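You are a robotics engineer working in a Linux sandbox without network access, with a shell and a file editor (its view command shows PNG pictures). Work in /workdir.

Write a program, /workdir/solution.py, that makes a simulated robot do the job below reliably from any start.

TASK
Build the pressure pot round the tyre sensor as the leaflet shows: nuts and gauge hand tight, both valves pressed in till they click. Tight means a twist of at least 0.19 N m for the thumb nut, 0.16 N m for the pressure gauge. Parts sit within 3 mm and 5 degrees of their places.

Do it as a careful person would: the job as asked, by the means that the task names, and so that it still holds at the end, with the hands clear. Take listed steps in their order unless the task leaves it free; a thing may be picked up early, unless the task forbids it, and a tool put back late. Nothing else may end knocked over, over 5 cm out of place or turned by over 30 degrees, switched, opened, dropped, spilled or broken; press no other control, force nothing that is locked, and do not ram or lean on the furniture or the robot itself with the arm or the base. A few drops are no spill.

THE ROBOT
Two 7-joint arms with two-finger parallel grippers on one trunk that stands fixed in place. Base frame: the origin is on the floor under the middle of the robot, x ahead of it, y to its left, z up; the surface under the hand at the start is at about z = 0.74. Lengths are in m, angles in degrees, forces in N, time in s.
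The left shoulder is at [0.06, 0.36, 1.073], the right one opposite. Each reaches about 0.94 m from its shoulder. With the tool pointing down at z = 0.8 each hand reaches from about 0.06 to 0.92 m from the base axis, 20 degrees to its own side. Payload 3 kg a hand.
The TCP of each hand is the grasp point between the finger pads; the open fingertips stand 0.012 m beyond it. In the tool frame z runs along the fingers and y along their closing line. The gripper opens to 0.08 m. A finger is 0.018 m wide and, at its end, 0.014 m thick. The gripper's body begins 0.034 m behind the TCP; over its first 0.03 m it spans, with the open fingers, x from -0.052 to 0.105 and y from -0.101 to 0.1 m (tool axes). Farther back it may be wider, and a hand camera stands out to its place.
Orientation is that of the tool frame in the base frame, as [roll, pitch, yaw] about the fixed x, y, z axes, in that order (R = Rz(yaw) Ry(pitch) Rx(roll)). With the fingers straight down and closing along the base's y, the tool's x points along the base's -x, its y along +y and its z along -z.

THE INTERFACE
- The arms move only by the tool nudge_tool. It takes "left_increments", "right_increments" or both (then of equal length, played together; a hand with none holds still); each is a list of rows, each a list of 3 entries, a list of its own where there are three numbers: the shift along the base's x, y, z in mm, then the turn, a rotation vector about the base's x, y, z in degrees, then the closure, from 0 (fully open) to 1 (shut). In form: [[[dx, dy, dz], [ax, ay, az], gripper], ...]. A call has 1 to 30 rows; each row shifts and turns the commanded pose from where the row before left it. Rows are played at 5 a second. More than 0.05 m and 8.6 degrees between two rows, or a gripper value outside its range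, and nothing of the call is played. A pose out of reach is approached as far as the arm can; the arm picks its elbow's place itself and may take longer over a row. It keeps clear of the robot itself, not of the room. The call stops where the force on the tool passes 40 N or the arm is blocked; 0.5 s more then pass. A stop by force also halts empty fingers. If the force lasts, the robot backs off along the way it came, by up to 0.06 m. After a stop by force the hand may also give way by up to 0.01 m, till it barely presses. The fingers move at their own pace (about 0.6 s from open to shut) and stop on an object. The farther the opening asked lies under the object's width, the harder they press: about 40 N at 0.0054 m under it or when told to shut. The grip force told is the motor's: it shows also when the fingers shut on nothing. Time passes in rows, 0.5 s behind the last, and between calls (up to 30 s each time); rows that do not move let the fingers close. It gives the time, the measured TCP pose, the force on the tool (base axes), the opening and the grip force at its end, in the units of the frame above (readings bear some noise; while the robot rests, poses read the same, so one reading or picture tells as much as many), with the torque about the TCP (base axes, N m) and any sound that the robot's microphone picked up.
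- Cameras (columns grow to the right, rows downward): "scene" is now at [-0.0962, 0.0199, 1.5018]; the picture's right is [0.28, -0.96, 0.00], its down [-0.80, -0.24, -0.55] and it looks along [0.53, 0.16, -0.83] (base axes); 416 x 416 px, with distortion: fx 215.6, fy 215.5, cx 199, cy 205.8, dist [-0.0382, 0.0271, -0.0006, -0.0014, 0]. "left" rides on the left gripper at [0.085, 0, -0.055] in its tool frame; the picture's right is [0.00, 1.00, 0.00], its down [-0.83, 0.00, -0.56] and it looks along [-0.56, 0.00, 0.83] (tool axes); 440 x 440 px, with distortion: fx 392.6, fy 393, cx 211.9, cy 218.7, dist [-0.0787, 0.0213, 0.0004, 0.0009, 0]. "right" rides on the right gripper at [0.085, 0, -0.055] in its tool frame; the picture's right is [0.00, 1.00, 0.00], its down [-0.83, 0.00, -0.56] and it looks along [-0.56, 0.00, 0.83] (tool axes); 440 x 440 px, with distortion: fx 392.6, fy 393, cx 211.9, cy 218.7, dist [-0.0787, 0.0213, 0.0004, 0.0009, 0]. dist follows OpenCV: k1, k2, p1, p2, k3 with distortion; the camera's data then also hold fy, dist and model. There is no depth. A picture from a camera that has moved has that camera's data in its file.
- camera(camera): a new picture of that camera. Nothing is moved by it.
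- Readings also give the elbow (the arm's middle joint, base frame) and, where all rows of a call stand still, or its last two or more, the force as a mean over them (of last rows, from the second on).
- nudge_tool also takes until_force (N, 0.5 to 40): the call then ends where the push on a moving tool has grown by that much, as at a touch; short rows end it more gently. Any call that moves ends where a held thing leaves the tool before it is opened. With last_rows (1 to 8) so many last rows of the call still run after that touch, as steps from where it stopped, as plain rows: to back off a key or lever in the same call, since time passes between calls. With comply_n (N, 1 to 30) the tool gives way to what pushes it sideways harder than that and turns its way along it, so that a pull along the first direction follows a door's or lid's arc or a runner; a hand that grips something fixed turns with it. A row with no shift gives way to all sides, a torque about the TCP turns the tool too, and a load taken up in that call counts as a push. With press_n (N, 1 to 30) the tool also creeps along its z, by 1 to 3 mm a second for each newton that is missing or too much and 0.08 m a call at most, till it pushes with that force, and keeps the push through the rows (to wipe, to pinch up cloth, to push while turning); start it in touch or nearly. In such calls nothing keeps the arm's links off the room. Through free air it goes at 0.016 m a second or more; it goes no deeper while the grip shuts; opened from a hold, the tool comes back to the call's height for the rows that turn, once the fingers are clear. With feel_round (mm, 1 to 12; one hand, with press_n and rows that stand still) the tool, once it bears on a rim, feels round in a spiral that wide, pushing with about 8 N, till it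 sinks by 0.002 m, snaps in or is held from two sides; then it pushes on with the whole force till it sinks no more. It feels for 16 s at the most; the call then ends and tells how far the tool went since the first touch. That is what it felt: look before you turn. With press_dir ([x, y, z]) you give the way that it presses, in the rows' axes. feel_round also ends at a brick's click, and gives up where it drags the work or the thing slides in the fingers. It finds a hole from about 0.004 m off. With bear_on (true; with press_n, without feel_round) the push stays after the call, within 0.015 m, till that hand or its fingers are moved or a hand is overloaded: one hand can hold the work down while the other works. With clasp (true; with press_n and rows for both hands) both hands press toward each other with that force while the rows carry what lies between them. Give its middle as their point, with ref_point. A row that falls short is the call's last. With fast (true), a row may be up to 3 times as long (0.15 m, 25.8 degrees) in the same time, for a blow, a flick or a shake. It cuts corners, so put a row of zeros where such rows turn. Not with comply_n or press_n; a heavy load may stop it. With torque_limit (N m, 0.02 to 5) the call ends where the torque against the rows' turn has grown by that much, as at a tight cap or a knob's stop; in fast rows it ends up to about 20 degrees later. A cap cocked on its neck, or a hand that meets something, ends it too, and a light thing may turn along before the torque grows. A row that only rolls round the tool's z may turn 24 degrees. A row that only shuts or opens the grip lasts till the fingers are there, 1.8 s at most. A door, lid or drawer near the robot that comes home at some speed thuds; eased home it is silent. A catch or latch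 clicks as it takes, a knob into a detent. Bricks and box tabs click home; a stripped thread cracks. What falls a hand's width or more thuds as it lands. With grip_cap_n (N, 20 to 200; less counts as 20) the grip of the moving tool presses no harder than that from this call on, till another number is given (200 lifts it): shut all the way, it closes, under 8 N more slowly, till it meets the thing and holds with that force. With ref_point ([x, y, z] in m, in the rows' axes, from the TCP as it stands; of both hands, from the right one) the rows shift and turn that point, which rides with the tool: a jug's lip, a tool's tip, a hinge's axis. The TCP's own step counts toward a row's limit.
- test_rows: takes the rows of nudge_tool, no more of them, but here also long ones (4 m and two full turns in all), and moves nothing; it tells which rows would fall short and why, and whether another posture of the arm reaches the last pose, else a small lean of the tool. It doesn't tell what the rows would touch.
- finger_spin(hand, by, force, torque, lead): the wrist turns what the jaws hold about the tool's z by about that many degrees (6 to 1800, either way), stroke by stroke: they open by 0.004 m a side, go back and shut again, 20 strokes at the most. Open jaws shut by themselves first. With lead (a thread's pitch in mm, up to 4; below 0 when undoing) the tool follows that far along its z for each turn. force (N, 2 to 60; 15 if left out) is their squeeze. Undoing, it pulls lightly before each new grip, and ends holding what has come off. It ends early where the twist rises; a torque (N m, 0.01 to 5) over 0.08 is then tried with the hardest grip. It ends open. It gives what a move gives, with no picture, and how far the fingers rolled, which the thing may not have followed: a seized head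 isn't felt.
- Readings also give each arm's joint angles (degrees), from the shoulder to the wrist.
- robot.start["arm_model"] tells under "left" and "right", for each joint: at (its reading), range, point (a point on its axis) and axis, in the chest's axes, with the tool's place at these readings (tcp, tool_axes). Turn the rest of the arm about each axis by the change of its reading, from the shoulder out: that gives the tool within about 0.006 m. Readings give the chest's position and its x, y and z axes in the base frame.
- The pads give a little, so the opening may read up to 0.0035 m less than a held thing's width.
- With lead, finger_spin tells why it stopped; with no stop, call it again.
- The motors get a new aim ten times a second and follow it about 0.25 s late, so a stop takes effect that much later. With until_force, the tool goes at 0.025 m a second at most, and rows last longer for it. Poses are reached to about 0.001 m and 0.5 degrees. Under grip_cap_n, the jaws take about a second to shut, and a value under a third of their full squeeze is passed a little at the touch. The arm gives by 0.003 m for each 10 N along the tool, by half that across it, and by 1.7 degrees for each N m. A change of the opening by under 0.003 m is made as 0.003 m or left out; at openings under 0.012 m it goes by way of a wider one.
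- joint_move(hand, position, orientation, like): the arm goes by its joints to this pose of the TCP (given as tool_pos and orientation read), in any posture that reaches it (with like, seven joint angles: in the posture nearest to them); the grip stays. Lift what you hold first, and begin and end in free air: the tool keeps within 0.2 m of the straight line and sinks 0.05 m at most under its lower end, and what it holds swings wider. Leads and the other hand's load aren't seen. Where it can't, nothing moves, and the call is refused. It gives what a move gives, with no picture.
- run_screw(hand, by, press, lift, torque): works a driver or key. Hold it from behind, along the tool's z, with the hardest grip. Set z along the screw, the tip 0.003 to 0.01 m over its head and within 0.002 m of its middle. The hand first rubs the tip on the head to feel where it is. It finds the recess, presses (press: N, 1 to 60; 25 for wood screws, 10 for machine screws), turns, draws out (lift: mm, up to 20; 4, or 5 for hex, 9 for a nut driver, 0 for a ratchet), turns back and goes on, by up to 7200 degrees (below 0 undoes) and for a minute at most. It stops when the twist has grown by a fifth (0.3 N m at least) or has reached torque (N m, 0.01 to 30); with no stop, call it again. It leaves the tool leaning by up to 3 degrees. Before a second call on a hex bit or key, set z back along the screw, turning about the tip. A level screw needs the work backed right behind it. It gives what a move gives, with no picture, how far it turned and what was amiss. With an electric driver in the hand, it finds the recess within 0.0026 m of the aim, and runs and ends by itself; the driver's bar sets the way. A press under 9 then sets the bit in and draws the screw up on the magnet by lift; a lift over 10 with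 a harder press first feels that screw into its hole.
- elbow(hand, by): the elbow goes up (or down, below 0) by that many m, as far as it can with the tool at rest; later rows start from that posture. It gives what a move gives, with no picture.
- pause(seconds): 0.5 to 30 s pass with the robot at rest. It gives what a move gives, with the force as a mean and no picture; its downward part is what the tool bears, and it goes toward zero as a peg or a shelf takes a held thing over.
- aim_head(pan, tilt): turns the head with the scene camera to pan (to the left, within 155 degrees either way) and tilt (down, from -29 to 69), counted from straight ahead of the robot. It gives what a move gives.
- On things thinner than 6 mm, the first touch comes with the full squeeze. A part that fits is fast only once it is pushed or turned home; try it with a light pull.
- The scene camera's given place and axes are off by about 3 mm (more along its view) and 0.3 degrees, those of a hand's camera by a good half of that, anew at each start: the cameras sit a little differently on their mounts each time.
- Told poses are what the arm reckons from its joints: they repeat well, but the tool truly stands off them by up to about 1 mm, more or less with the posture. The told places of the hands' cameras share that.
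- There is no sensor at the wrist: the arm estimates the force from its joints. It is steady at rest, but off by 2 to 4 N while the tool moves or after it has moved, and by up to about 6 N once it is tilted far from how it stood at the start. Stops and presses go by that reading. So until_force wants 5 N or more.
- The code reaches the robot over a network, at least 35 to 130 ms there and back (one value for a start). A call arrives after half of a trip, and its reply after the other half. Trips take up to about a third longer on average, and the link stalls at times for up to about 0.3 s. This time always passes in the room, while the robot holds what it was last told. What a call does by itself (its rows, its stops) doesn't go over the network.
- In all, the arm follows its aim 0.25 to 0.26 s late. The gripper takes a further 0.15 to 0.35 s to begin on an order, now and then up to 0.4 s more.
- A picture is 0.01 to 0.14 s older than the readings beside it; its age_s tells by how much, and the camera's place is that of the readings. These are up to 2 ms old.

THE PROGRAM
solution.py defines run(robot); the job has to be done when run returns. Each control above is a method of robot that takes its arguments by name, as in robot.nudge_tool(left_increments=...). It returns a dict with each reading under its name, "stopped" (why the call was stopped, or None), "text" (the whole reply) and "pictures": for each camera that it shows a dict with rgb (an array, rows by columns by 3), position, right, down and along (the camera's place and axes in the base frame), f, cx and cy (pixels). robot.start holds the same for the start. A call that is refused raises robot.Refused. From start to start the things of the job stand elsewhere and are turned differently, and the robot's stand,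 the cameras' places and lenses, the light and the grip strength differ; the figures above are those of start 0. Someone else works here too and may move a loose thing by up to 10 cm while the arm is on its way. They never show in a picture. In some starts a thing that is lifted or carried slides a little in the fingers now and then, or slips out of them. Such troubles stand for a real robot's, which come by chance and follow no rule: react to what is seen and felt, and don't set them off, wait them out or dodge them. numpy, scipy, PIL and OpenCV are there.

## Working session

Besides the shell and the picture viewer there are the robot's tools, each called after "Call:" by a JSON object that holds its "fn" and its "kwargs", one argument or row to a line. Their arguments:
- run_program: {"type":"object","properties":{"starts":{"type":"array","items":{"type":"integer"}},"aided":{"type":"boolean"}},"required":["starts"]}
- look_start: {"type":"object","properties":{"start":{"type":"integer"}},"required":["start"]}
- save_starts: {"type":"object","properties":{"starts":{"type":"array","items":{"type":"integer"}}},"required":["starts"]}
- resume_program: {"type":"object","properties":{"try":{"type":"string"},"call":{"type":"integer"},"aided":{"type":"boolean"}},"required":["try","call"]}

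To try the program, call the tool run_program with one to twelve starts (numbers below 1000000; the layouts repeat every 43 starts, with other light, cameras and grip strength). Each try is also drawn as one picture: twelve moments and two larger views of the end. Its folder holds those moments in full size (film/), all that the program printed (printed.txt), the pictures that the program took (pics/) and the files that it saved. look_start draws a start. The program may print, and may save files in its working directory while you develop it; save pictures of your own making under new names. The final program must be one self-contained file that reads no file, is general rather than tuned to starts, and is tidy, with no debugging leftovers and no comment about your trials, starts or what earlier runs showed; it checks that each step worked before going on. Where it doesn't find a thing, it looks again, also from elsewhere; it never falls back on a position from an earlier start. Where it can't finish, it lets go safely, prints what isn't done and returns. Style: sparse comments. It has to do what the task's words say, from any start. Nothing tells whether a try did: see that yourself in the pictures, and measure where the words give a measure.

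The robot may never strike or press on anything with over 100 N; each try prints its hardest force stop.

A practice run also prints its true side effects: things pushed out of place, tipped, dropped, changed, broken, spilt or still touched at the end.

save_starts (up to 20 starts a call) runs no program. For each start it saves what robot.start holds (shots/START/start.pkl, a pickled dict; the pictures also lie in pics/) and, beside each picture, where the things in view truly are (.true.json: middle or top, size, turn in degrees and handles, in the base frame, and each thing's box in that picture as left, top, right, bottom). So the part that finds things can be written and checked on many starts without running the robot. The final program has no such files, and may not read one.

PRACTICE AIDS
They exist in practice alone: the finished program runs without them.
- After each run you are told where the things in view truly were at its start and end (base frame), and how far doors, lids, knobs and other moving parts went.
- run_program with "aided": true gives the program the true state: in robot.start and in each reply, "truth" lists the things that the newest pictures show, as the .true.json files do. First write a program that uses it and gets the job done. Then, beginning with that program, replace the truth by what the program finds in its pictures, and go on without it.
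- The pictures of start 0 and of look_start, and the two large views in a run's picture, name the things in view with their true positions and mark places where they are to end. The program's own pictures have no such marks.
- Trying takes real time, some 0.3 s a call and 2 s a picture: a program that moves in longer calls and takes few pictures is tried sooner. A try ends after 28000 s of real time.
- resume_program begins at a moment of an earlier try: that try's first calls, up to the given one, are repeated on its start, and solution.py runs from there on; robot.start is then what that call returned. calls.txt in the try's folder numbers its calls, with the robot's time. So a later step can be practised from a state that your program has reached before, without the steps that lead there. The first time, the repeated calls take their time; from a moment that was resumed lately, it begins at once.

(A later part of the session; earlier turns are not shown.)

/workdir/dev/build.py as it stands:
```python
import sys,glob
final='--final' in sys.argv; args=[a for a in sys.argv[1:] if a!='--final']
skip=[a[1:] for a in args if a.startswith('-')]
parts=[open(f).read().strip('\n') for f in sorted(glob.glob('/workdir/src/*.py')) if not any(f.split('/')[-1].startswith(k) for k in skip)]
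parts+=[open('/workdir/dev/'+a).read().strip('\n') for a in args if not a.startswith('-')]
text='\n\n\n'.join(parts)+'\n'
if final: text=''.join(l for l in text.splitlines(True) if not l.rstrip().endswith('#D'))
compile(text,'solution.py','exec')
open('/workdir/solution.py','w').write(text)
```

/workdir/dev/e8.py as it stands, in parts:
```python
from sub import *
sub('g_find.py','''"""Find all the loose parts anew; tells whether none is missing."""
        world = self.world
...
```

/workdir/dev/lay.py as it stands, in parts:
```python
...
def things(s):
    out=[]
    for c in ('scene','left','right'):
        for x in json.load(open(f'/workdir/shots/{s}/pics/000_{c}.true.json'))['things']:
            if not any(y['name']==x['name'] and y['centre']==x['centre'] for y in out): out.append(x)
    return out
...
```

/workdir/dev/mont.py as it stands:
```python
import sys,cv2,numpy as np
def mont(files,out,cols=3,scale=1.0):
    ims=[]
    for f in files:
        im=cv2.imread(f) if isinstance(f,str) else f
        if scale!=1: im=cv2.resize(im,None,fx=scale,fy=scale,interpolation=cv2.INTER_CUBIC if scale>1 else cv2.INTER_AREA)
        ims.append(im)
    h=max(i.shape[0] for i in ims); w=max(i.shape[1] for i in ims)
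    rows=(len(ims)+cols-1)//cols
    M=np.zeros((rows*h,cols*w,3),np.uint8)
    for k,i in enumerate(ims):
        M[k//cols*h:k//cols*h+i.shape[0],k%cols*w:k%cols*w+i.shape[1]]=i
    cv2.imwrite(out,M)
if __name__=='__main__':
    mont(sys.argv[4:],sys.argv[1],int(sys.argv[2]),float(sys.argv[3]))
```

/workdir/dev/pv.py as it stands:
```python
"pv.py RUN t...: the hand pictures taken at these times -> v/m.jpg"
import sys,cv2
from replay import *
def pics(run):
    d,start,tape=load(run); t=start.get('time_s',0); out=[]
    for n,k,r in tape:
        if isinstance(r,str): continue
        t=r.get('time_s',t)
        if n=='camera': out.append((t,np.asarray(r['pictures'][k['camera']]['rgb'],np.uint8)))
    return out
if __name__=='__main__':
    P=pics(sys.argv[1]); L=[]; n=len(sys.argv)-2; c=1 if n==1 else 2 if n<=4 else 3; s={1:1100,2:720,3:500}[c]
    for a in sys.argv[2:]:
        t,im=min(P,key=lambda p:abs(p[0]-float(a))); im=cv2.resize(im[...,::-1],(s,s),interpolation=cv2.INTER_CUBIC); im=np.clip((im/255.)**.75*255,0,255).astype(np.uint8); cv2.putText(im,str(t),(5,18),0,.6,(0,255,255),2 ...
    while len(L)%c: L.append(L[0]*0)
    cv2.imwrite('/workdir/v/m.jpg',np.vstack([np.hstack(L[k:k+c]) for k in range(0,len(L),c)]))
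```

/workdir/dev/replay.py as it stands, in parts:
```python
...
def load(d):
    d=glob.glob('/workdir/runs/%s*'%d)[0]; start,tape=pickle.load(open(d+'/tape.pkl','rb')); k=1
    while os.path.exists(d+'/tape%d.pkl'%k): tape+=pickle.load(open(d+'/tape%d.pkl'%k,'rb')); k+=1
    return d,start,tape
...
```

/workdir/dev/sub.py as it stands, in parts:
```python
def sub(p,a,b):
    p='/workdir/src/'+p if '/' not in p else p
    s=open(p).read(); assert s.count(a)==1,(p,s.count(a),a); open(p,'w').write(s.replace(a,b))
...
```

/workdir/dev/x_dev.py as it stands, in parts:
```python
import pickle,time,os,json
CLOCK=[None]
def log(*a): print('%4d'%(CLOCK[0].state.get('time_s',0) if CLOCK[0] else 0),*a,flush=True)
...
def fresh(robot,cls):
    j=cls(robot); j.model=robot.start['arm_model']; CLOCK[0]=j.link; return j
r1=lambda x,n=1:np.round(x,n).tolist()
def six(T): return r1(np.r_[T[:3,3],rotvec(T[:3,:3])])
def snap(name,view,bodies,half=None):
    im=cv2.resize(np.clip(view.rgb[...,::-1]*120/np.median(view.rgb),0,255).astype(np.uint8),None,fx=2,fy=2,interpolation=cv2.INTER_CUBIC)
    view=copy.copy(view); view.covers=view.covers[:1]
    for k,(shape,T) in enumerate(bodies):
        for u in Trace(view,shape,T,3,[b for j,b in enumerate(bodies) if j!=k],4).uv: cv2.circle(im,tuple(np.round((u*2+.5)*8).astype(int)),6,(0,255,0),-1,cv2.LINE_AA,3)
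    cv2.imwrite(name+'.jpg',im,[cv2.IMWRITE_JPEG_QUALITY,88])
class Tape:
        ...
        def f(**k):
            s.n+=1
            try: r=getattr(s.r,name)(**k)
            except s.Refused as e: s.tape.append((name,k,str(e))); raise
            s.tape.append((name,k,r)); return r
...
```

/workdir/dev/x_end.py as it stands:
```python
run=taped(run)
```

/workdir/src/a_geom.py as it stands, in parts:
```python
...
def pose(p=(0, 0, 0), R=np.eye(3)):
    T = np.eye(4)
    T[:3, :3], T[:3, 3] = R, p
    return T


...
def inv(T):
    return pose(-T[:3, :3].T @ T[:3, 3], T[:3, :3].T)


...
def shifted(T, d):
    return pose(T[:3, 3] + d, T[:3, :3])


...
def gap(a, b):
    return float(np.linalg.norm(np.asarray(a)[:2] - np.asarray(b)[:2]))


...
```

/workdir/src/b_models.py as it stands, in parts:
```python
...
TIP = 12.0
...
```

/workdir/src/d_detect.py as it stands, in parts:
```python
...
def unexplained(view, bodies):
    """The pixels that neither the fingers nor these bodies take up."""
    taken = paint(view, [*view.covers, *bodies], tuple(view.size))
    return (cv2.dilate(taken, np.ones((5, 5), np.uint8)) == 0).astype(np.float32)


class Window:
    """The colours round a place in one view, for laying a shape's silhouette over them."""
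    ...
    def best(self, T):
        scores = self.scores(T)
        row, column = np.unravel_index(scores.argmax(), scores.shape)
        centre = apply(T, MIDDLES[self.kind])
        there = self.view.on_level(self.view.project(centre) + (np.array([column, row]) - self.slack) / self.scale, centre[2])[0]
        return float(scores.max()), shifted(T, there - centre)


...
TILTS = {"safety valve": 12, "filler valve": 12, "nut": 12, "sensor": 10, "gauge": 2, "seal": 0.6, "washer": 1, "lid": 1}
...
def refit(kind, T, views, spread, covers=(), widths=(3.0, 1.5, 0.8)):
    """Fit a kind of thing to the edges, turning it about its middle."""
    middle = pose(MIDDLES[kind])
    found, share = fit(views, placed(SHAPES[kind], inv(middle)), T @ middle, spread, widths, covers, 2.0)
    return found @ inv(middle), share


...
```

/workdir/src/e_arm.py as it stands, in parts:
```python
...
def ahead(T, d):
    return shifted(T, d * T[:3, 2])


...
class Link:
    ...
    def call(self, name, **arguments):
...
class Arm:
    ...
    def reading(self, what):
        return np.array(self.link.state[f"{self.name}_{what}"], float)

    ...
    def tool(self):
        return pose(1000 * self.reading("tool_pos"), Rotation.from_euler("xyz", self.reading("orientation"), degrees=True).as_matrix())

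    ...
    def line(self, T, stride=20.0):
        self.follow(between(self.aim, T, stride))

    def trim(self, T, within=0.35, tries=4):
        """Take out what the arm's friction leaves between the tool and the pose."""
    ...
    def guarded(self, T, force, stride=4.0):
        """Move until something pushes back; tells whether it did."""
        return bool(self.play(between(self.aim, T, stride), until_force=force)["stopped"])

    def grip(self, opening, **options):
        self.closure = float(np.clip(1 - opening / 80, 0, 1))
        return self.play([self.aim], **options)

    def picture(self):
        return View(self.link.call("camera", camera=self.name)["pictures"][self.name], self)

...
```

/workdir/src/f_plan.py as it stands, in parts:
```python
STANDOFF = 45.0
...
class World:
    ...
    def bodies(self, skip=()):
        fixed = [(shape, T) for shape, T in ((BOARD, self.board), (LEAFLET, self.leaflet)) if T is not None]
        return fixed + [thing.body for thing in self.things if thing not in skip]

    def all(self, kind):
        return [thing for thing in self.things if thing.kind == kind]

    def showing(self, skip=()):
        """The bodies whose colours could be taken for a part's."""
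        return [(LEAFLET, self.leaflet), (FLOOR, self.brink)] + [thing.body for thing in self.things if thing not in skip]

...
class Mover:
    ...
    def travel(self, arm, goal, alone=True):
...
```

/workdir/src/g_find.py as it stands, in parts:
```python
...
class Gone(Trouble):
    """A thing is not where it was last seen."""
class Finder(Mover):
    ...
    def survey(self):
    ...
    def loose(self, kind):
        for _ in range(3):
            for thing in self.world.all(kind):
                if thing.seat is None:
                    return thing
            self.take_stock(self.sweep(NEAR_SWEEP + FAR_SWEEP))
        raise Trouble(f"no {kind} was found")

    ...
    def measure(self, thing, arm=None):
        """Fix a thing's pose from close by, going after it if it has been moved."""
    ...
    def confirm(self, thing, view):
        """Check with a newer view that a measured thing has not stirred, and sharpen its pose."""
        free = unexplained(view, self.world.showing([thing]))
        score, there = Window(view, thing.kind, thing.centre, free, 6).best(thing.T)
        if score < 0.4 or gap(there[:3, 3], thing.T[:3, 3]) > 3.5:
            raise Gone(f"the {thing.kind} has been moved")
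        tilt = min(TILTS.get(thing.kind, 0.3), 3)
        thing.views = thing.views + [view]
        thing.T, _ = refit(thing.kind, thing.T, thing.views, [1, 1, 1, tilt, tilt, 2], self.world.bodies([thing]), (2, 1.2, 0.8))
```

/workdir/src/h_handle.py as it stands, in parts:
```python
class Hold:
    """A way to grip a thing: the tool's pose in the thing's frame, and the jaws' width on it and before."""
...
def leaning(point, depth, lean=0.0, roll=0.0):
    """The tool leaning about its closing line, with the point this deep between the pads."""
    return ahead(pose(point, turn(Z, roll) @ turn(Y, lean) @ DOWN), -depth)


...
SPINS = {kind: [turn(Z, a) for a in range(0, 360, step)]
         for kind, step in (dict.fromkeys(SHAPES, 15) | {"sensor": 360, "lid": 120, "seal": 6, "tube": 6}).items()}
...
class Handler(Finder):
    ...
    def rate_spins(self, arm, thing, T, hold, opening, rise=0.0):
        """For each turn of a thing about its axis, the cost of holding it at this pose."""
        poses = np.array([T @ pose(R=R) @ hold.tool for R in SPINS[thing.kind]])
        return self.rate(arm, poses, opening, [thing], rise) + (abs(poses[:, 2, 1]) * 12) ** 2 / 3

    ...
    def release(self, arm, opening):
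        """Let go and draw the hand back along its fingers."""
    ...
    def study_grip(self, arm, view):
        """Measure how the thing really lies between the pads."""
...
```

View /workdir/v/m1.jpg

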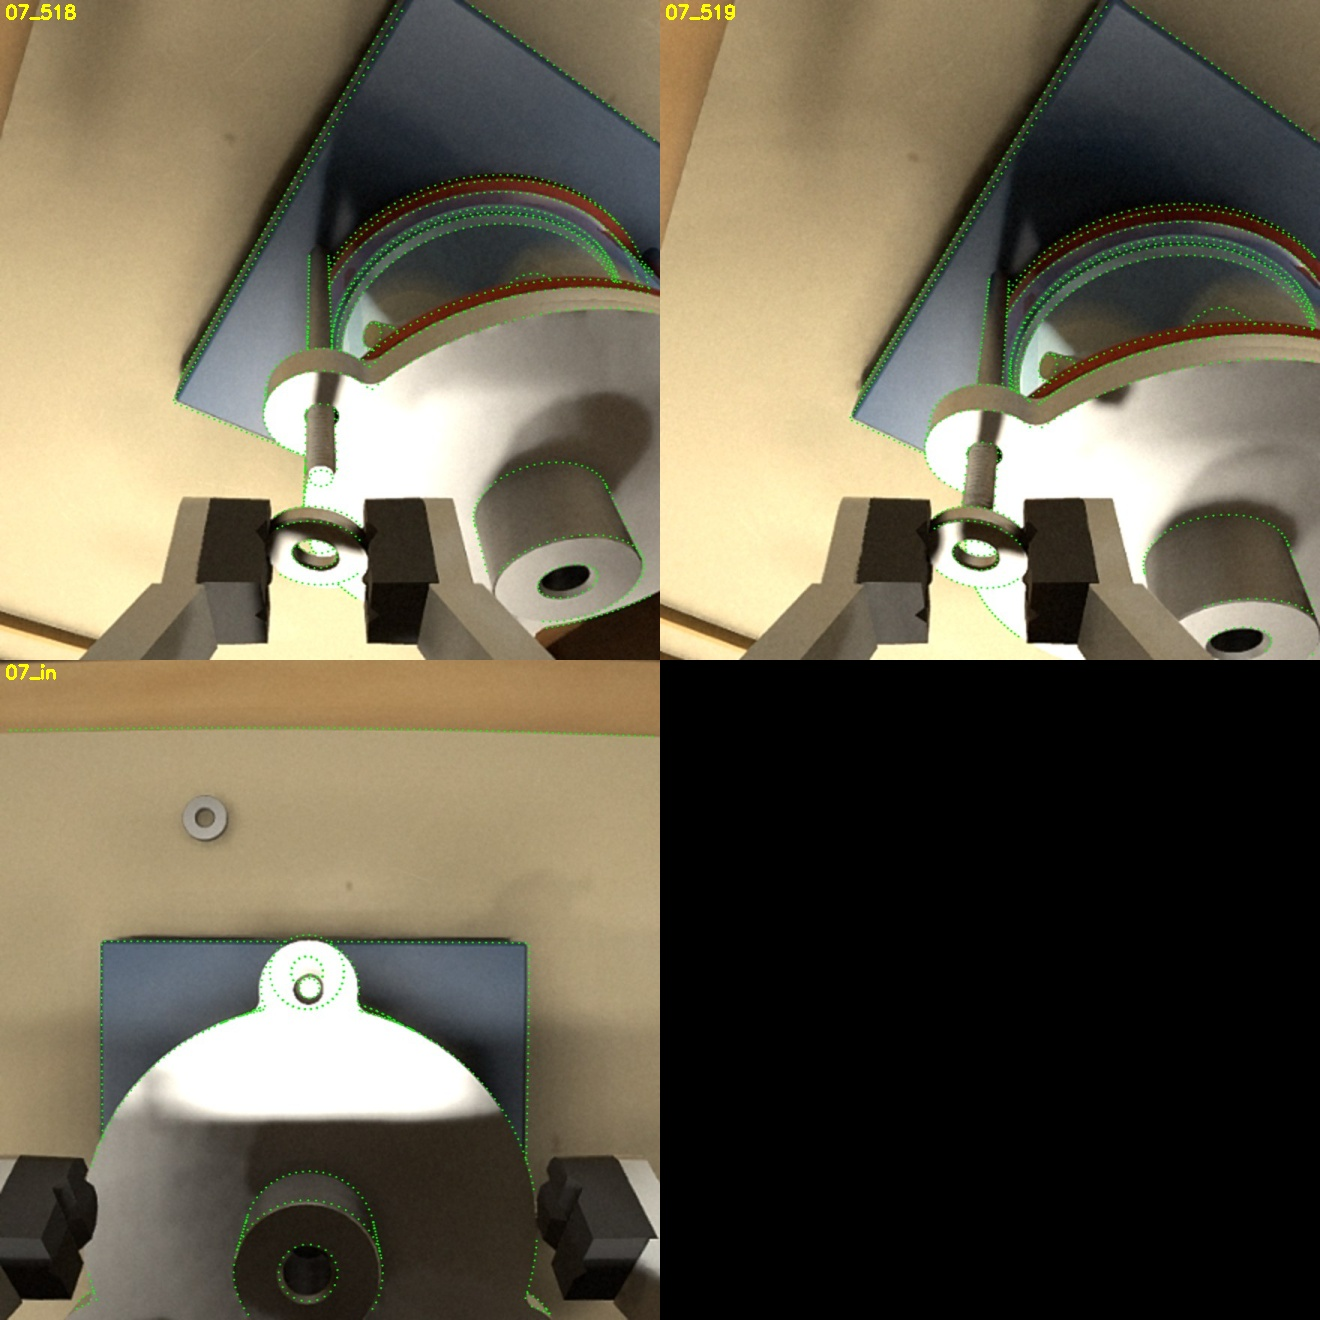

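View /workdir/v/m.jpg

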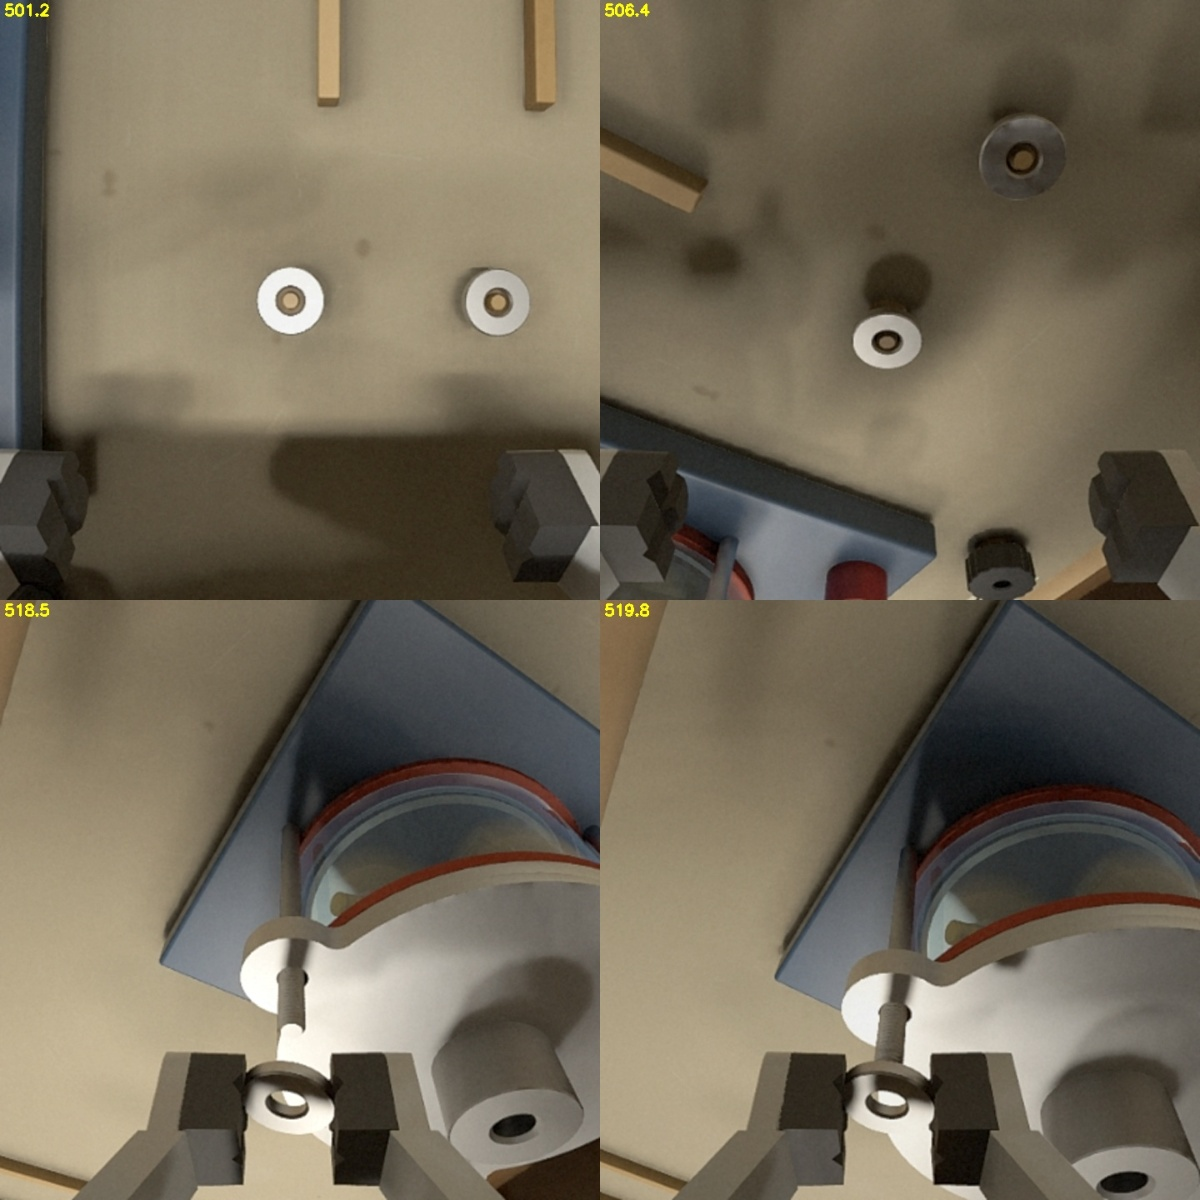

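```bash
cd /workdir/dev; python3 - <<'E'
from pv import *
import numpy as np
P=pics('032_start44'); L=[]
for a,box in ((501.2,(0,310,110,440)),(501.2,(330,310,440,440)),(518.5,(130,310,290,440))):
    t,im=min(P,key=lambda p:abs(p[0]-a)); c=im[box[1]:box[3],box[0]:box[2],::-1].astype(float); c=cv2.resize(c,None,fx=4,fy=4,interpolation=cv2.INTER_CUBIC); L.append(np.clip((c.clip(0)/120)**.6*255,0,255).astype(np.uint8))
cv2.imwrite('../v/m.jpg',np.hstack(L))
E
cat data.py off.py; ls ../pics ../v | head -60
```

```text
import glob,json,sys,pickle,os,numpy as np,cv2
sys.path.insert(0,'/workdir/dev')
def source(skip=()):
    g={}
    for f in sorted(glob.glob('/workdir/src/*.py')):
        if not any(os.path.basename(f).startswith(k) for k in skip): exec(compile(open(f).read(),f,'exec'),g)
    return g
G=source(); globals().update({k:v for k,v in G.items() if not k.startswith('__')})
from lay import things
from mont import mont
RUNS=sorted(glob.glob('/workdir/runs/012_*')+glob.glob('/workdir/runs/013_*'))
KINDS={'pot base':'base','sealed tyre sensor':'sensor','rubber seal':'seal','pot tube':'tube','pot lid':'lid','thumb nut':'nut','pressure gauge':'gauge','filler valve':'filler valve','safety valve':'safety valve','thick washer':'washer'}
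def pic(f):
    d=json.load(open(f[:-4]+'.json')); d['rgb']=cv2.imread(f)[...,::-1].copy(); return d
from types import SimpleNamespace as NS
class Run:
    def __init__(s,r):
        s.dir=r; s.start=int(r.split('start')[-1]); s.truth=json.load(open(r+'/truth.json'))
        for t in things(s.start%43):
            if not any(u['name']==t['name'] and np.linalg.norm(np.array(u['centre'])-t['centre'])<.005 for u in s.truth): s.truth.append(t)
        F=sorted(glob.glob(r+'/pics/*.png')); log=json.load(open(r+'/log.json'))
        s.scene0=View(pic(F[2])); s.scene=View(pic(F[3])); F=F[4:]; assert len(F)==len(log)
        cache=r+'/mounts.pkl'
        if os.path.exists(cache): s.mounts=pickle.load(open(cache,'rb'))
        else:
            s.mounts={}
            for h in('left','right'):
                M=[find_mount(View(pic(f),NS(opening=l[6],mount=MOUNT))) for f,l in zip(F,log) if l[1]==h and l[0]=='survey']
                s.mounts[h]=max(M,key=lambda m:m[1])[0]; s.mounts[h+'all']=M
            pickle.dump(s.mounts,open(cache,'wb'))
        s.views=[]; s.arms={h:NS(opening=79.9,mount=s.mounts[h],tint=None) for h in('left','right')}
        for f,l in zip(F,log):
            v=View(pic(f),s.arms[l[1]]); v.tag=l[0]; v.hand=l[1]; v.file=f; s.views.append(v)
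        b=[t for t in s.truth if 'board' in t['name']][0]; s.board=flat(b['centre'][0]*1000,b['centre'][1]*1000,BOARD_Z,b['yaw']+90)
    def of(s,kind): return [t for t in s.truth if KINDS.get(t['name'])==kind]
def bgr(v,gain=1): return np.clip(v.rgb[...,::-1]*gain,0,255).astype(np.uint8)
def overlay(v,shape,T,half=None,size=300,covers=()):
    c=v.project(apply(T,shell(shape,8))); lo,hi=c.min(0),c.max(0); mid=(lo+hi)/2; half=half or max(hi-lo)*.65
    k=size/(2*half); A=np.array([[k,0,size/2-k*mid[0]],[0,k,size/2-k*mid[1]]])
    im=cv2.warpAffine(v.rgb[...,::-1],A,(size,size),flags=cv2.INTER_CUBIC); im=np.clip(im*110/max(np.median(im),20),0,255).astype(np.uint8).copy()
    for u in Trace(v,shape,T,3,covers,2.5).uv: cv2.circle(im,tuple(np.round((A@np.r_[u,1])*8).astype(int)),6,(0,255,0),-1,cv2.LINE_AA,3)
    return im
"offline job from a kept state, with the current sources"
from replay import *
import glob
def job(run,name,cls='Builder'):
    g={}; src='\n\n'.join(open(f).read() for f in sorted(glob.glob('/workdir/src/*.py'))+['/workdir/dev/x_dev.py']); exec(compile(src,'src','exec'),g)
    d,start,tape=load(run)
    class R: pass
    r=R(); r.start=dict(start); r.start.setdefault('time_s',0)
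    if 'chest position' not in r.start: r.start.update([x for n,k,x in tape if isinstance(x,dict) and 'time_s' in x][0])
    return g,g['restore'](r,g[cls],d+'/'+name+'.pkl')
../pics:

../v:
a.png
b.png
m.jpg
m1.jpg
m1.png
m2.png
```

View /workdir/v/m.jpg

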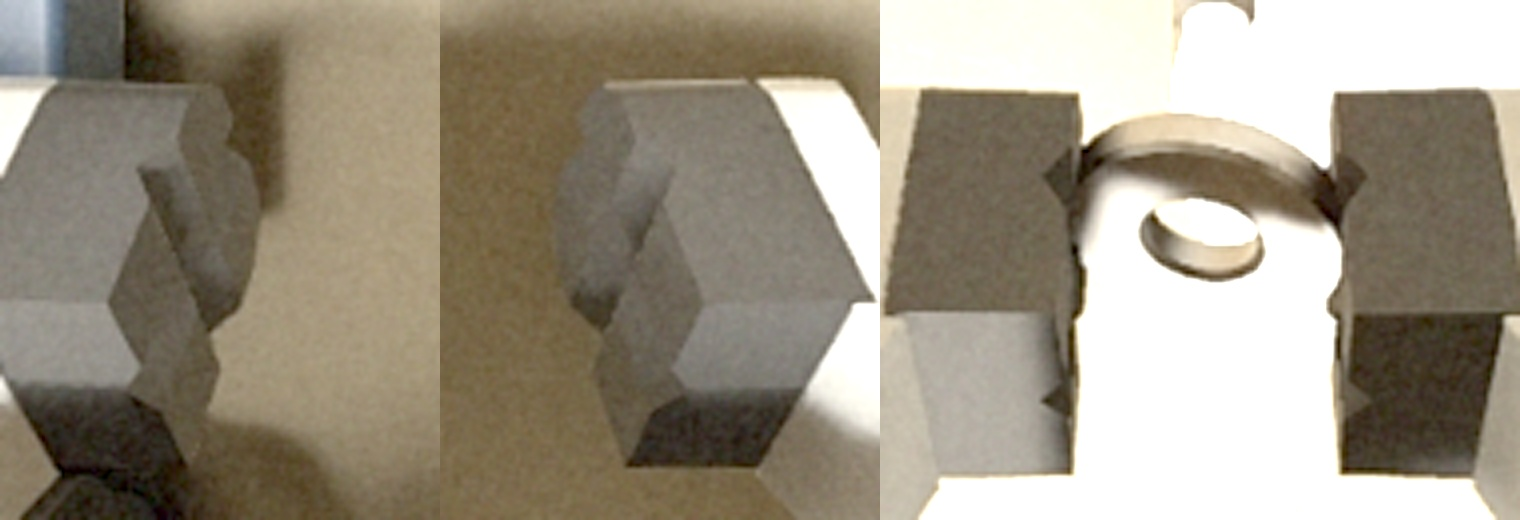

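```bash
cd /workdir/dev; tail -32 ../runs/031_start1/printed.txt | cut -c1-330; python3 - <<'E'
from replay import *
d,start,tape=load('031'); 
for n,k,r in tape:
    if n=='finger_spin': print(k); print(r['text'][-700:]); break
E
ls -la --time-style=full-iso ../runs/032_start45/*.pkl ../runs/032_start44/*.pkl | awk '{print $7,$9}' | cut -c1-8,19-
```

```text
 620 STEP 9 washer
 638 fetched right 2.8 open 15.6 [0.0, 0.0, 12.6, 0.0, 180.0, 0.0]
 640 grip 0.65 [-0.9, 0.8, -0.7, 4.6, 1.0, -0.0] 15.6
 640 base 0.6 [-0.3, -0.2, 0.2, 0.0, 0.1, -0.2]
 642 grip 0.69 [-0.2, 0.1, 0.2, 0.4, -0.0, -0.0] 15.6
 642 base 0.57 [0.4, -0.1, -0.2, -0.0, 0.0, 0.1]
 647 lower False [0.6, -0.0, 11.9] [-3.3, 0.4, 0.4]
 649 lower False [0.7, 0.1, 2.8] [-4.1, -0.4, 4.5]
 659 base 0.57 [-0.1, -0.0, 0.2, -0.2, 0.2, 0.1]
 659 inspect 0.64 [-0.4, 0.2, -0.1, 1.3, -0.1, 0.0]
 659 STEP 10 nut
 684 fetched right 1.7 open 24.8 [0.0, 0.0, 17.0, 0.0, 180.0, 0.0]
 688 grip 0.51 [-0.3, 0.1, -0.4, 0.6, -0.7, 0.0] 24.8
 688 base 0.57 [0.0, 0.5, -0.2, 0.1, 0.0, 0.2]
 689 grip 0.52 [0.0, 0.0, -0.0, 0.3, -0.1, 0.0] 24.8
 689 base 0.58 [-0.0, 0.0, 0.1, 0.0, 0.0, 0.0]
 695 lower True [-0.3, 0.6, 14.1] [-1.3, -1.3, 0.6]
 695 grip 0.49 [0.0, -0.0, -0.0, 0.1, 0.1, 0.0] 24.8
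 695 base 0.57 [0.2, 0.2, 0.0, 0.0, 0.0, -0.1]
 697 roll [0.7, -0.0, 9.2] [-4.1, -5.3, 0.6] -0.03 -109.4 24.8 
 698 roll [0.7, -0.3, 6.6] [-8.9, -5.9, 3.4] 0.02 -44.1 24.1 
 700 roll [0.5, 0.7, 6.3] [-5.0, -4.7, 3.7] 0.0 20.3 23.4 
 701 roll [1.4, 1.2, 5.9] [-7.3, -6.3, 4.5] 0.14 85.4 23.4 
 702 pull [1.4, 1.1, 6.0] [-4.6, -2.7, 0.5] 0.19 85.5 23.4 stopped in row 2 (right hand): the force on the tool changed by as much as was asked; the commanded pose now lies on the row's line, as far along as the tool got
 732 spin [1.3, 1.4, 4.8] [-2.3, -1.0, 0.0] 0.03 86.2 37.6 fingers rolled: 360.0 | strokes: 3
 796 spin [1.7, 0.4, 2.3] [-1.5, -1.8, 2.1] 0.13 106.0 37.6 fingers rolled: 920.0 | strokes: 6
 865 spin [0.8, 0.2, 0.3] [-1.1, -1.4, 0.2] 0.02 -42.8 37.6 fingers rolled: 724.0 | strokes: 7 | stopped: the twist at the wrist rose to the torque asked for
 878 spin [0.9, 0.3, 0.5] [-0.8, -0.9, 0.5] 0.05 -39.6 37.6 fingers rolled: 1.0 | strokes: 2 | stopped: the twist at the wrist rose to the torque asked for
 891 spin [0.5, 0.0, 0.5] [-1.8, -1.1, 0.0] 0.02 -36.2 37.6 fingers rolled: 2.0 | strokes: 2 | stopped: the twist at the wrist rose to the torque asked for
 903 spin [0.3, -0.1, 0.5] [-0.7, -0.5, 0.1] 0.06 -33.8 37.6 fingers rolled: 1.0 | strokes: 2 | stopped: the twist at the wrist rose to the torque asked for
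 916 spin [0.4, -0.4, 0.6] [-1.5, -1.5, -0.1] 0.07 -31.3 37.6 fingers rolled: 1.0 | strokes: 2 | stopped: the twist at the wrist rose to the torque asked for
CRASH SystemError('so far') fit_screwed:1737 < see_through:1758 < build:1751 < run:1849 < run:1836
{'hand': 'right', 'by': 360, 'lead': 1.0, 'torque': 0.26}
 force: [-0.64, 0.41, 1.05]
left_torque: [0.01, -0.18, -0.22]
left_grip_width: 0.08
left_grasp_force: 0.1
left_joint angles: [-9.7, -45.0, -4.6, 156.7, -3.7, 68.3, -11.7]
left_elbow: [-0.1039, 0.3389, 1.355]
right_tool_pos: [0.709, 0.0654, 0.8629]
right_orientation: [-179.5, 1.3, 124.6]
right_force: [-2.3, -1.0, 0.0]
right_mean force: [-2.3, -1.08, 0.02]
right_torque: [0.09, -0.01, 0.03]
right_grip_width: 0.0376
right_grasp_force: 0.1
right_joint angles: [38.8, 57.7, -9.0, 60.1, 7.0, 63.2, 86.2]
right_elbow: [0.3101, -0.175, 1.1731]
chest position: [0.0001, 0.0, 1.073]
chest axes: [[1.0, 0.0, 0.0], [0.0, 1.0, 0.0], [0.0, 0.0, 1.0]]
head pan, tilt: [7.9, 50.0]
fingers rolled: 360.0
strokes: 3
20:43:06 ../runs/032_start44/k00_step.pkl
20:44:38 ../runs/032_start44/k01_step.pkl
20:45:59 ../runs/032_start44/k02_step.pkl
20:46:48 ../runs/032_start44/k03_step.pkl
20:47:33 ../runs/032_start44/k04_step.pkl
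20:48:15 ../runs/032_start44/k05_step.pkl
20:48:56 ../runs/032_start44/k06_step.pkl
20:49:41 ../runs/032_start44/k07_step.pkl
20:51:58 ../runs/032_start44/tape.pkl
20:51:58 ../runs/032_start44/tape1.pkl
20:43:02 ../runs/032_start45/k00_step.pkl
20:44:31 ../runs/032_start45/k01_step.pkl
20:45:59 ../runs/032_start45/k02_step.pkl
20:47:02 ../runs/032_start45/k03_step.pkl
20:47:55 ../runs/032_start45/k04_step.pkl
20:48:49 ../runs/032_start45/k05_step.pkl
20:49:29 ../runs/032_start45/k06_step.pkl
20:50:13 ../runs/032_start45/k07_step.pkl
20:55:06 ../runs/032_start45/k08_step.pkl
20:55:50 ../runs/032_start45/k09_step.pkl
20:56:35 ../runs/032_start45/k10_step.pkl
```

```bash
cd /workdir/dev; ls ../runs/032_start45/pics | grep png | awk 'NR>60 && NR<80' | tr '\n' ' '; grep -n camera ../runs/032_start45/calls.txt | awk '$2>520 && $2<560' | tr '\n' ' '; cat ../runs/032_start45/pics/661_left.json | head -c 900
```

```text
292_left.png 301_left.png 303_left.png 306_right.png 308_right.png 310_right.png 319_right.png 321_right.png 323_right.png 337_right.png 339_right.png 342_left.png 344_left.png 346_left.png 349_left.png 352_left.png 354_left.png 356_left.png 358_left.png 298:298 521.4 s camera 301:301 533.5 s camera 303:303 535.5 s camera 305:305 539.9 s camera 308:308 543.7 s camera 310:310 546.2 s camera 312:312 548.3 s camera 314:314 550.0 s camera 316:316 552.0 s camera 318:318 554.5 s camera 320:320 556.6 s camera {"position": [0.6961, 0.1034, 0.9382], "right": [-0.8851, -0.4653, 0.0059], "down": [-0.3817, 0.7333, 0.5627], "along": [-0.2661, 0.4959, -0.8266], "f": 392.6, "cx": 211.9, "cy": 218.7, "fy": 393.0, "dist": [-0.0787, 0.0213, 0.0004, 0.0009, 0], "model": "radial", "age_s": 0.033}
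```

```bash
cd /workdir; python3 - <<'E'
import cv2,numpy as np,glob
F=[f for f in sorted(glob.glob('runs/032_start45/pics/*.png')) if 342<=int(f.split('/')[-1].split('_')[0])<=500]
print([f.split('/')[-1] for f in F][:30])
F=[f for f in sorted(glob.glob('runs/032_start45/pics/*.png')) if 300<=int(f.split('/')[-1].split('_')[0])][:12]
L=[cv2.putText(cv2.imread(f),f.split('/')[-1],(5,18),0,.6,(0,255,255),2) for f in F]
cv2.imwrite('v/m.jpg',cv2.resize(np.vstack([np.hstack(L[k:k+4]) for k in (0,4,8)]),None,fx=.85,fy=.85))
E
```

```text
['342_left.png', '344_left.png', '346_left.png', '349_left.png', '352_left.png', '354_left.png', '356_left.png', '358_left.png', '360_left.png', '362_left.png', '364_left.png', '366_left.png', '368_left.png', '370_left.png', '372_left.png', '374_left.png', '377_left.png', '379_left.png', '381_left.png', '383_left.png', '385_left.png', '387_left.png', '389_left.png', '391_left.png', '393_left.png', '395_left.png', '398_left.png', '400_left.png', '402_left.png', '405_left.png']
```

View /workdir/v/m.jpg

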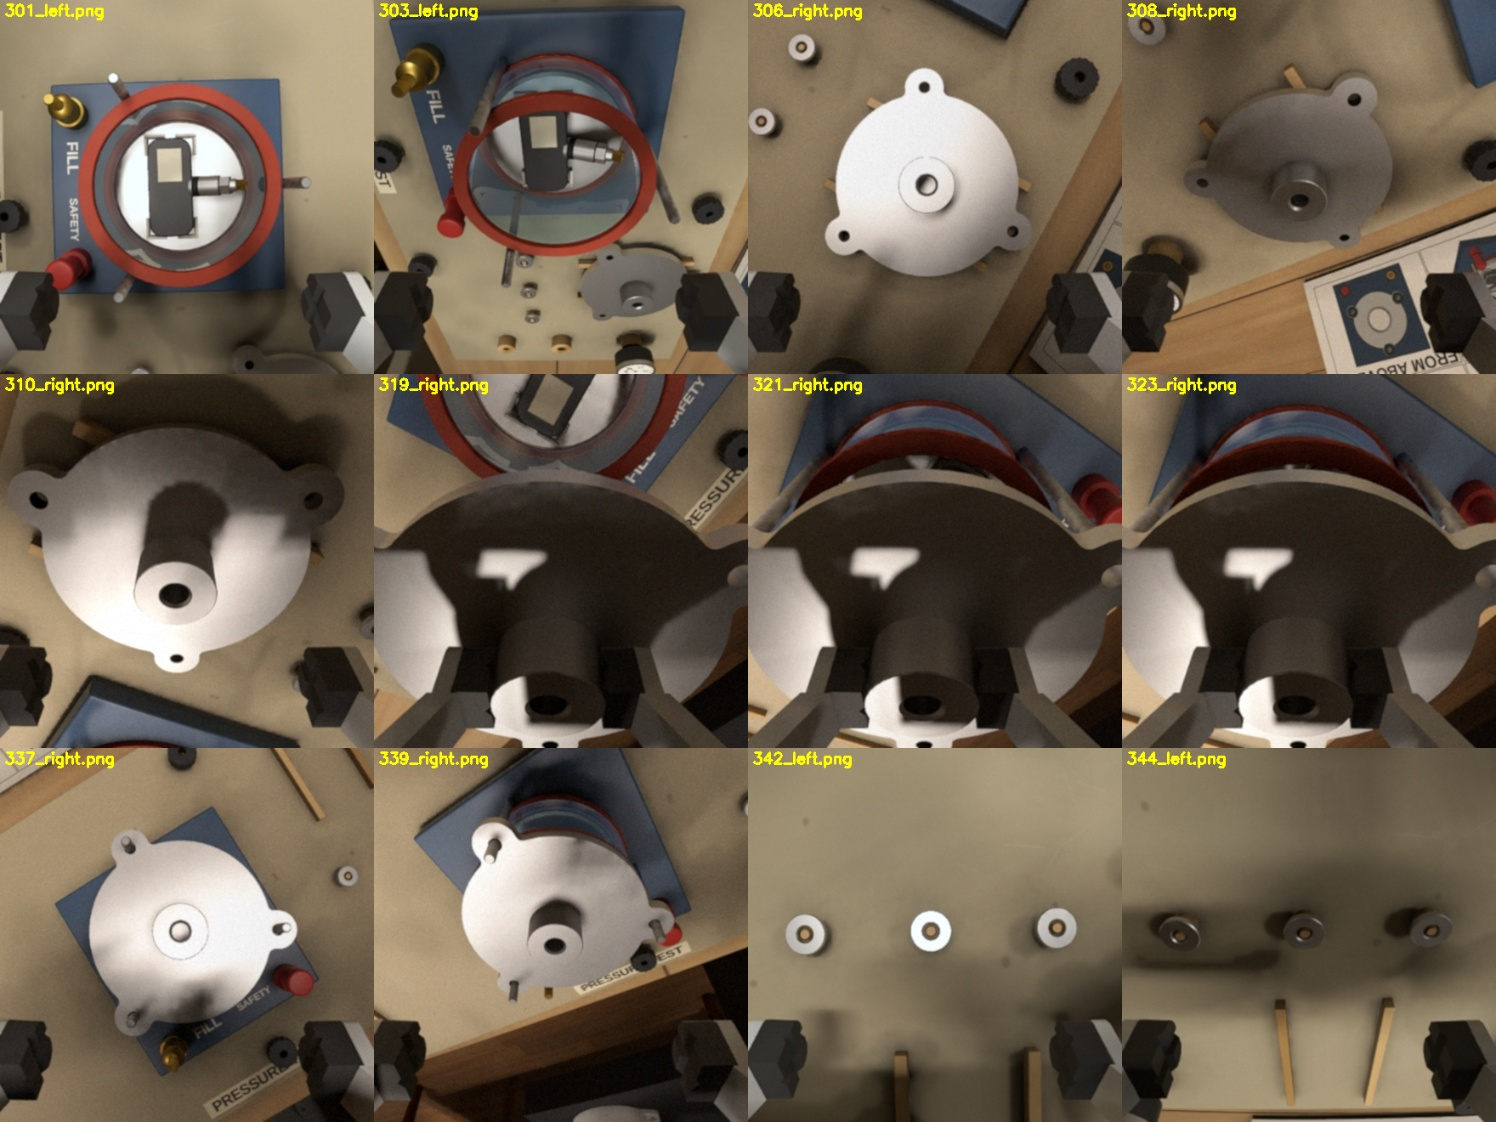

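```bash
cd /workdir/dev; cat sub.py; python3 - <<'E'
from sub import *
s=open('x_dev.py').read()
s=s.replace("""            s.n+=1
""","""            s.n+=1
            if s.n>CAP[0] or CLOCK[0] and CLOCK[0].state.get('time_s',0)>CAP[1]: raise SystemError('CAP')
""").replace("CLOCK=[None]","CLOCK=[None]; CAP=[1700,3300]")
open('x_dev.py','w').write(s)
sub('g_find','''        free = unexplained(view, self.world.showing([thing]))
        score, there = Window(view, thing.kind, thing.centre, free, 6).best(thing.T)
        if score < 0.4 or gap(there[:3, 3], thing.T[:3, 3]) > 3.5:
            raise Gone(f"the {thing.kind} has been moved")
        tilt = min(TILTS.get(thing.kind, 0.3), 3)
        thing.views = thing.views + [view]
        thing.T, _ = refit(thing.kind, thing.T, thing.views, [1, 1, 1, tilt, tilt, 2], self.world.bodies([thing]), (2, 1.2, 0.8))''',
'''        free, covers = unexplained(view, self.world.showing([thing])), self.world.bodies([thing])
        score, there = Window(view, thing.kind, thing.centre, free, 6).best(thing.T)
        edges = refit(thing.kind, thing.T, [view], [0.7] * 6, covers, (3, 2, 1.2, 0.8))[1]
        log("confirm", r1(score, 2), r1(gap(there[:3, 3], thing.T[:3, 3])), r1(edges, 2))  #D
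        if edges < 0.45 and (score < 0.4 or gap(there[:3, 3], thing.T[:3, 3]) > 3.5):
            raise Gone(f"the {thing.kind} has been moved")
        tilt = min(TILTS.get(thing.kind, 0.3), 3)
        thing.views = thing.views + [view]
        thing.T, _ = refit(thing.kind, thing.T, thing.views, [1, 1, 1, tilt, tilt, 2], covers, (2, 1.2, 0.8))''')
E
cat > x_wash.py <<'E'
def run(robot):
    CAP[:]=[420,520]
    j=fresh(robot,Builder); j.survey(); w=j.world; arm=j.arms[0]
    trials=[(7,0,200),(7,0,20),(2.5,0,20),(2.5,15.5,200),(4.5,0,20),(.7,15.5,200),(7,15.5,200),(.7,0,20),(2.5,0,200)]
    for k,(d,ask,cap) in enumerate(trials):
        ws=w.all('washer') or [j.loose('washer')]
        t=ws[k%len(ws)]
        try:
            j.measure(t,arm); hold=Hold(leaning([0,0,-d],TIP),17.6,10); t.T=pose(t.T[:3,3]); 
            cost=j.rate_spins(arm,t,shifted(t.T,3*Z),hold,hold.gape); t.T=t.T@pose(R=SPINS['washer'][cost.argmin()])
            j.travel(arm,ahead(t.T@hold.tool,-STANDOFF)); j.confirm(t,arm.picture()); goal=t.T@hold.tool
            arm.grip(hold.gape); arm.line(ahead(goal,-12)); arm.guarded(goal,9); arm.trim(goal,.5,2); miss=(inv(arm.tool)@goal)[:3,3]
            arm.grip(ask,grip_cap_n=cap); at=arm.aim; o=[r1(arm.opening),float(arm.reading('grasp_force'))]
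            arm.held,arm.hold,arm.grasp=t,pose(miss*[1,0,1])@inv(hold.tool),hold; w.things.remove(t); h0=arm.hold
            arm.line(shifted(at,30*Z),8); out=[]
            for n in range(2):
                v=arm.picture(); s=j.study_grip(arm,v); s=j.study_grip(arm,v); out.append((r1(s,2),six(inv(h0)@arm.hold)))
                if n==0: arm.line(shifted(at,70*Z)); j.link.call('pause',seconds=3); arm.line(shifted(at,30*Z))
            snap('w%d'%k,v,[(t.shape,v.tool@arm.hold)])
            log('T',d,ask,cap,'z',r1(t.T[2,3]),r1(at[2,3]),o,r1(arm.opening),out)
            arm.line(shifted(at,5*Z)); arm.trim(shifted(at,5*Z)); arm.guarded(at,6,1.5); j.release(arm,27)
        except Trouble as e:
            log('T',d,ask,cap,'FAIL',e); arm.held=None; arm.aim=arm.tool; arm.line(shifted(arm.aim,30*Z)); arm.grip(80)
            if t in w.things: w.things.remove(t)
E
python3 build.py x_dev.py x_wash.py x_end.py
```

```text
def sub(p,a,b):
    p='/workdir/src/'+p if '/' not in p else p
    s=open(p).read(); assert s.count(a)==1,(p,s.count(a),a); open(p,'w').write(s.replace(a,b))
def meth(p,name,new,indent='    '):
    "replace a def (up to the next def/class of the same or lower indent) by new text"
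    import re
    p='/workdir/src/'+p; L=open(p).read().split('\n')
    i=[k for k,l in enumerate(L) if l.startswith(indent+'def '+name+'(')]; assert len(i)==1,(name,i); i=i[0]; k=i+1
    while k<len(L) and (not L[k].strip() or L[k].startswith(indent+' ')): k+=1
    while not L[k-1].strip(): k-=1
    L[i:k]=new.strip('\n').split('\n') if new.strip() else []
    open(p,'w').write('\n'.join(L))
Traceback (most recent call last):
  File "<stdin>", line 8, in <module>
  File "/workdir/dev/sub.py", line 3, in sub
    s=open(p).read(); assert s.count(a)==1,(p,s.count(a),a); open(p,'w').write(s.replace(a,b))
      ~~~~^^^
FileNotFoundError: [Errno 2] No such file or directory: '/workdir/src/g_find'
```

```bash
cd /workdir/dev; python3 - <<'E'
from sub import *
sub('g_find.py','''        free = unexplained(view, self.world.showing([thing]))
        score, there = Window(view, thing.kind, thing.centre, free, 6).best(thing.T)
        if score < 0.4 or gap(there[:3, 3], thing.T[:3, 3]) > 3.5:
            raise Gone(f"the {thing.kind} has been moved")
        tilt = min(TILTS.get(thing.kind, 0.3), 3)
        thing.views = thing.views + [view]
        thing.T, _ = refit(thing.kind, thing.T, thing.views, [1, 1, 1, tilt, tilt, 2], self.world.bodies([thing]), (2, 1.2, 0.8))''',
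'''        free, covers = unexplained(view, self.world.showing([thing])), self.world.bodies([thing])
        score, there = Window(view, thing.kind, thing.centre, free, 6).best(thing.T)
        edges = refit(thing.kind, thing.T, [view], [0.7] * 6, covers, (3, 2, 1.2, 0.8))[1]
        log("confirm", r1(score, 2), r1(gap(there[:3, 3], thing.T[:3, 3])), r1(edges, 2))  #D
        if edges < 0.45 and (score < 0.4 or gap(there[:3, 3], thing.T[:3, 3]) > 3.5):
            raise Gone(f"the {thing.kind} has been moved")
        tilt = min(TILTS.get(thing.kind, 0.3), 3)
        thing.views = thing.views + [view]
        thing.T, _ = refit(thing.kind, thing.T, thing.views, [1, 1, 1, tilt, tilt, 2], covers, (2, 1.2, 0.8))''')
E
grep -n CAP x_dev.py; python3 build.py x_dev.py x_wash.py x_end.py; grep -n "while " ../src/*
```

```text
2:CLOCK=[None]; CAP=[1700,3300]
37:            if s.n>CAP[0] or CLOCK[0] and CLOCK[0].state.get('time_s',0)>CAP[1]: raise SystemError('CAP')
../src/i_job.py:250:        while arm.joints[6] < arm.chain.high[6] - 80:
```

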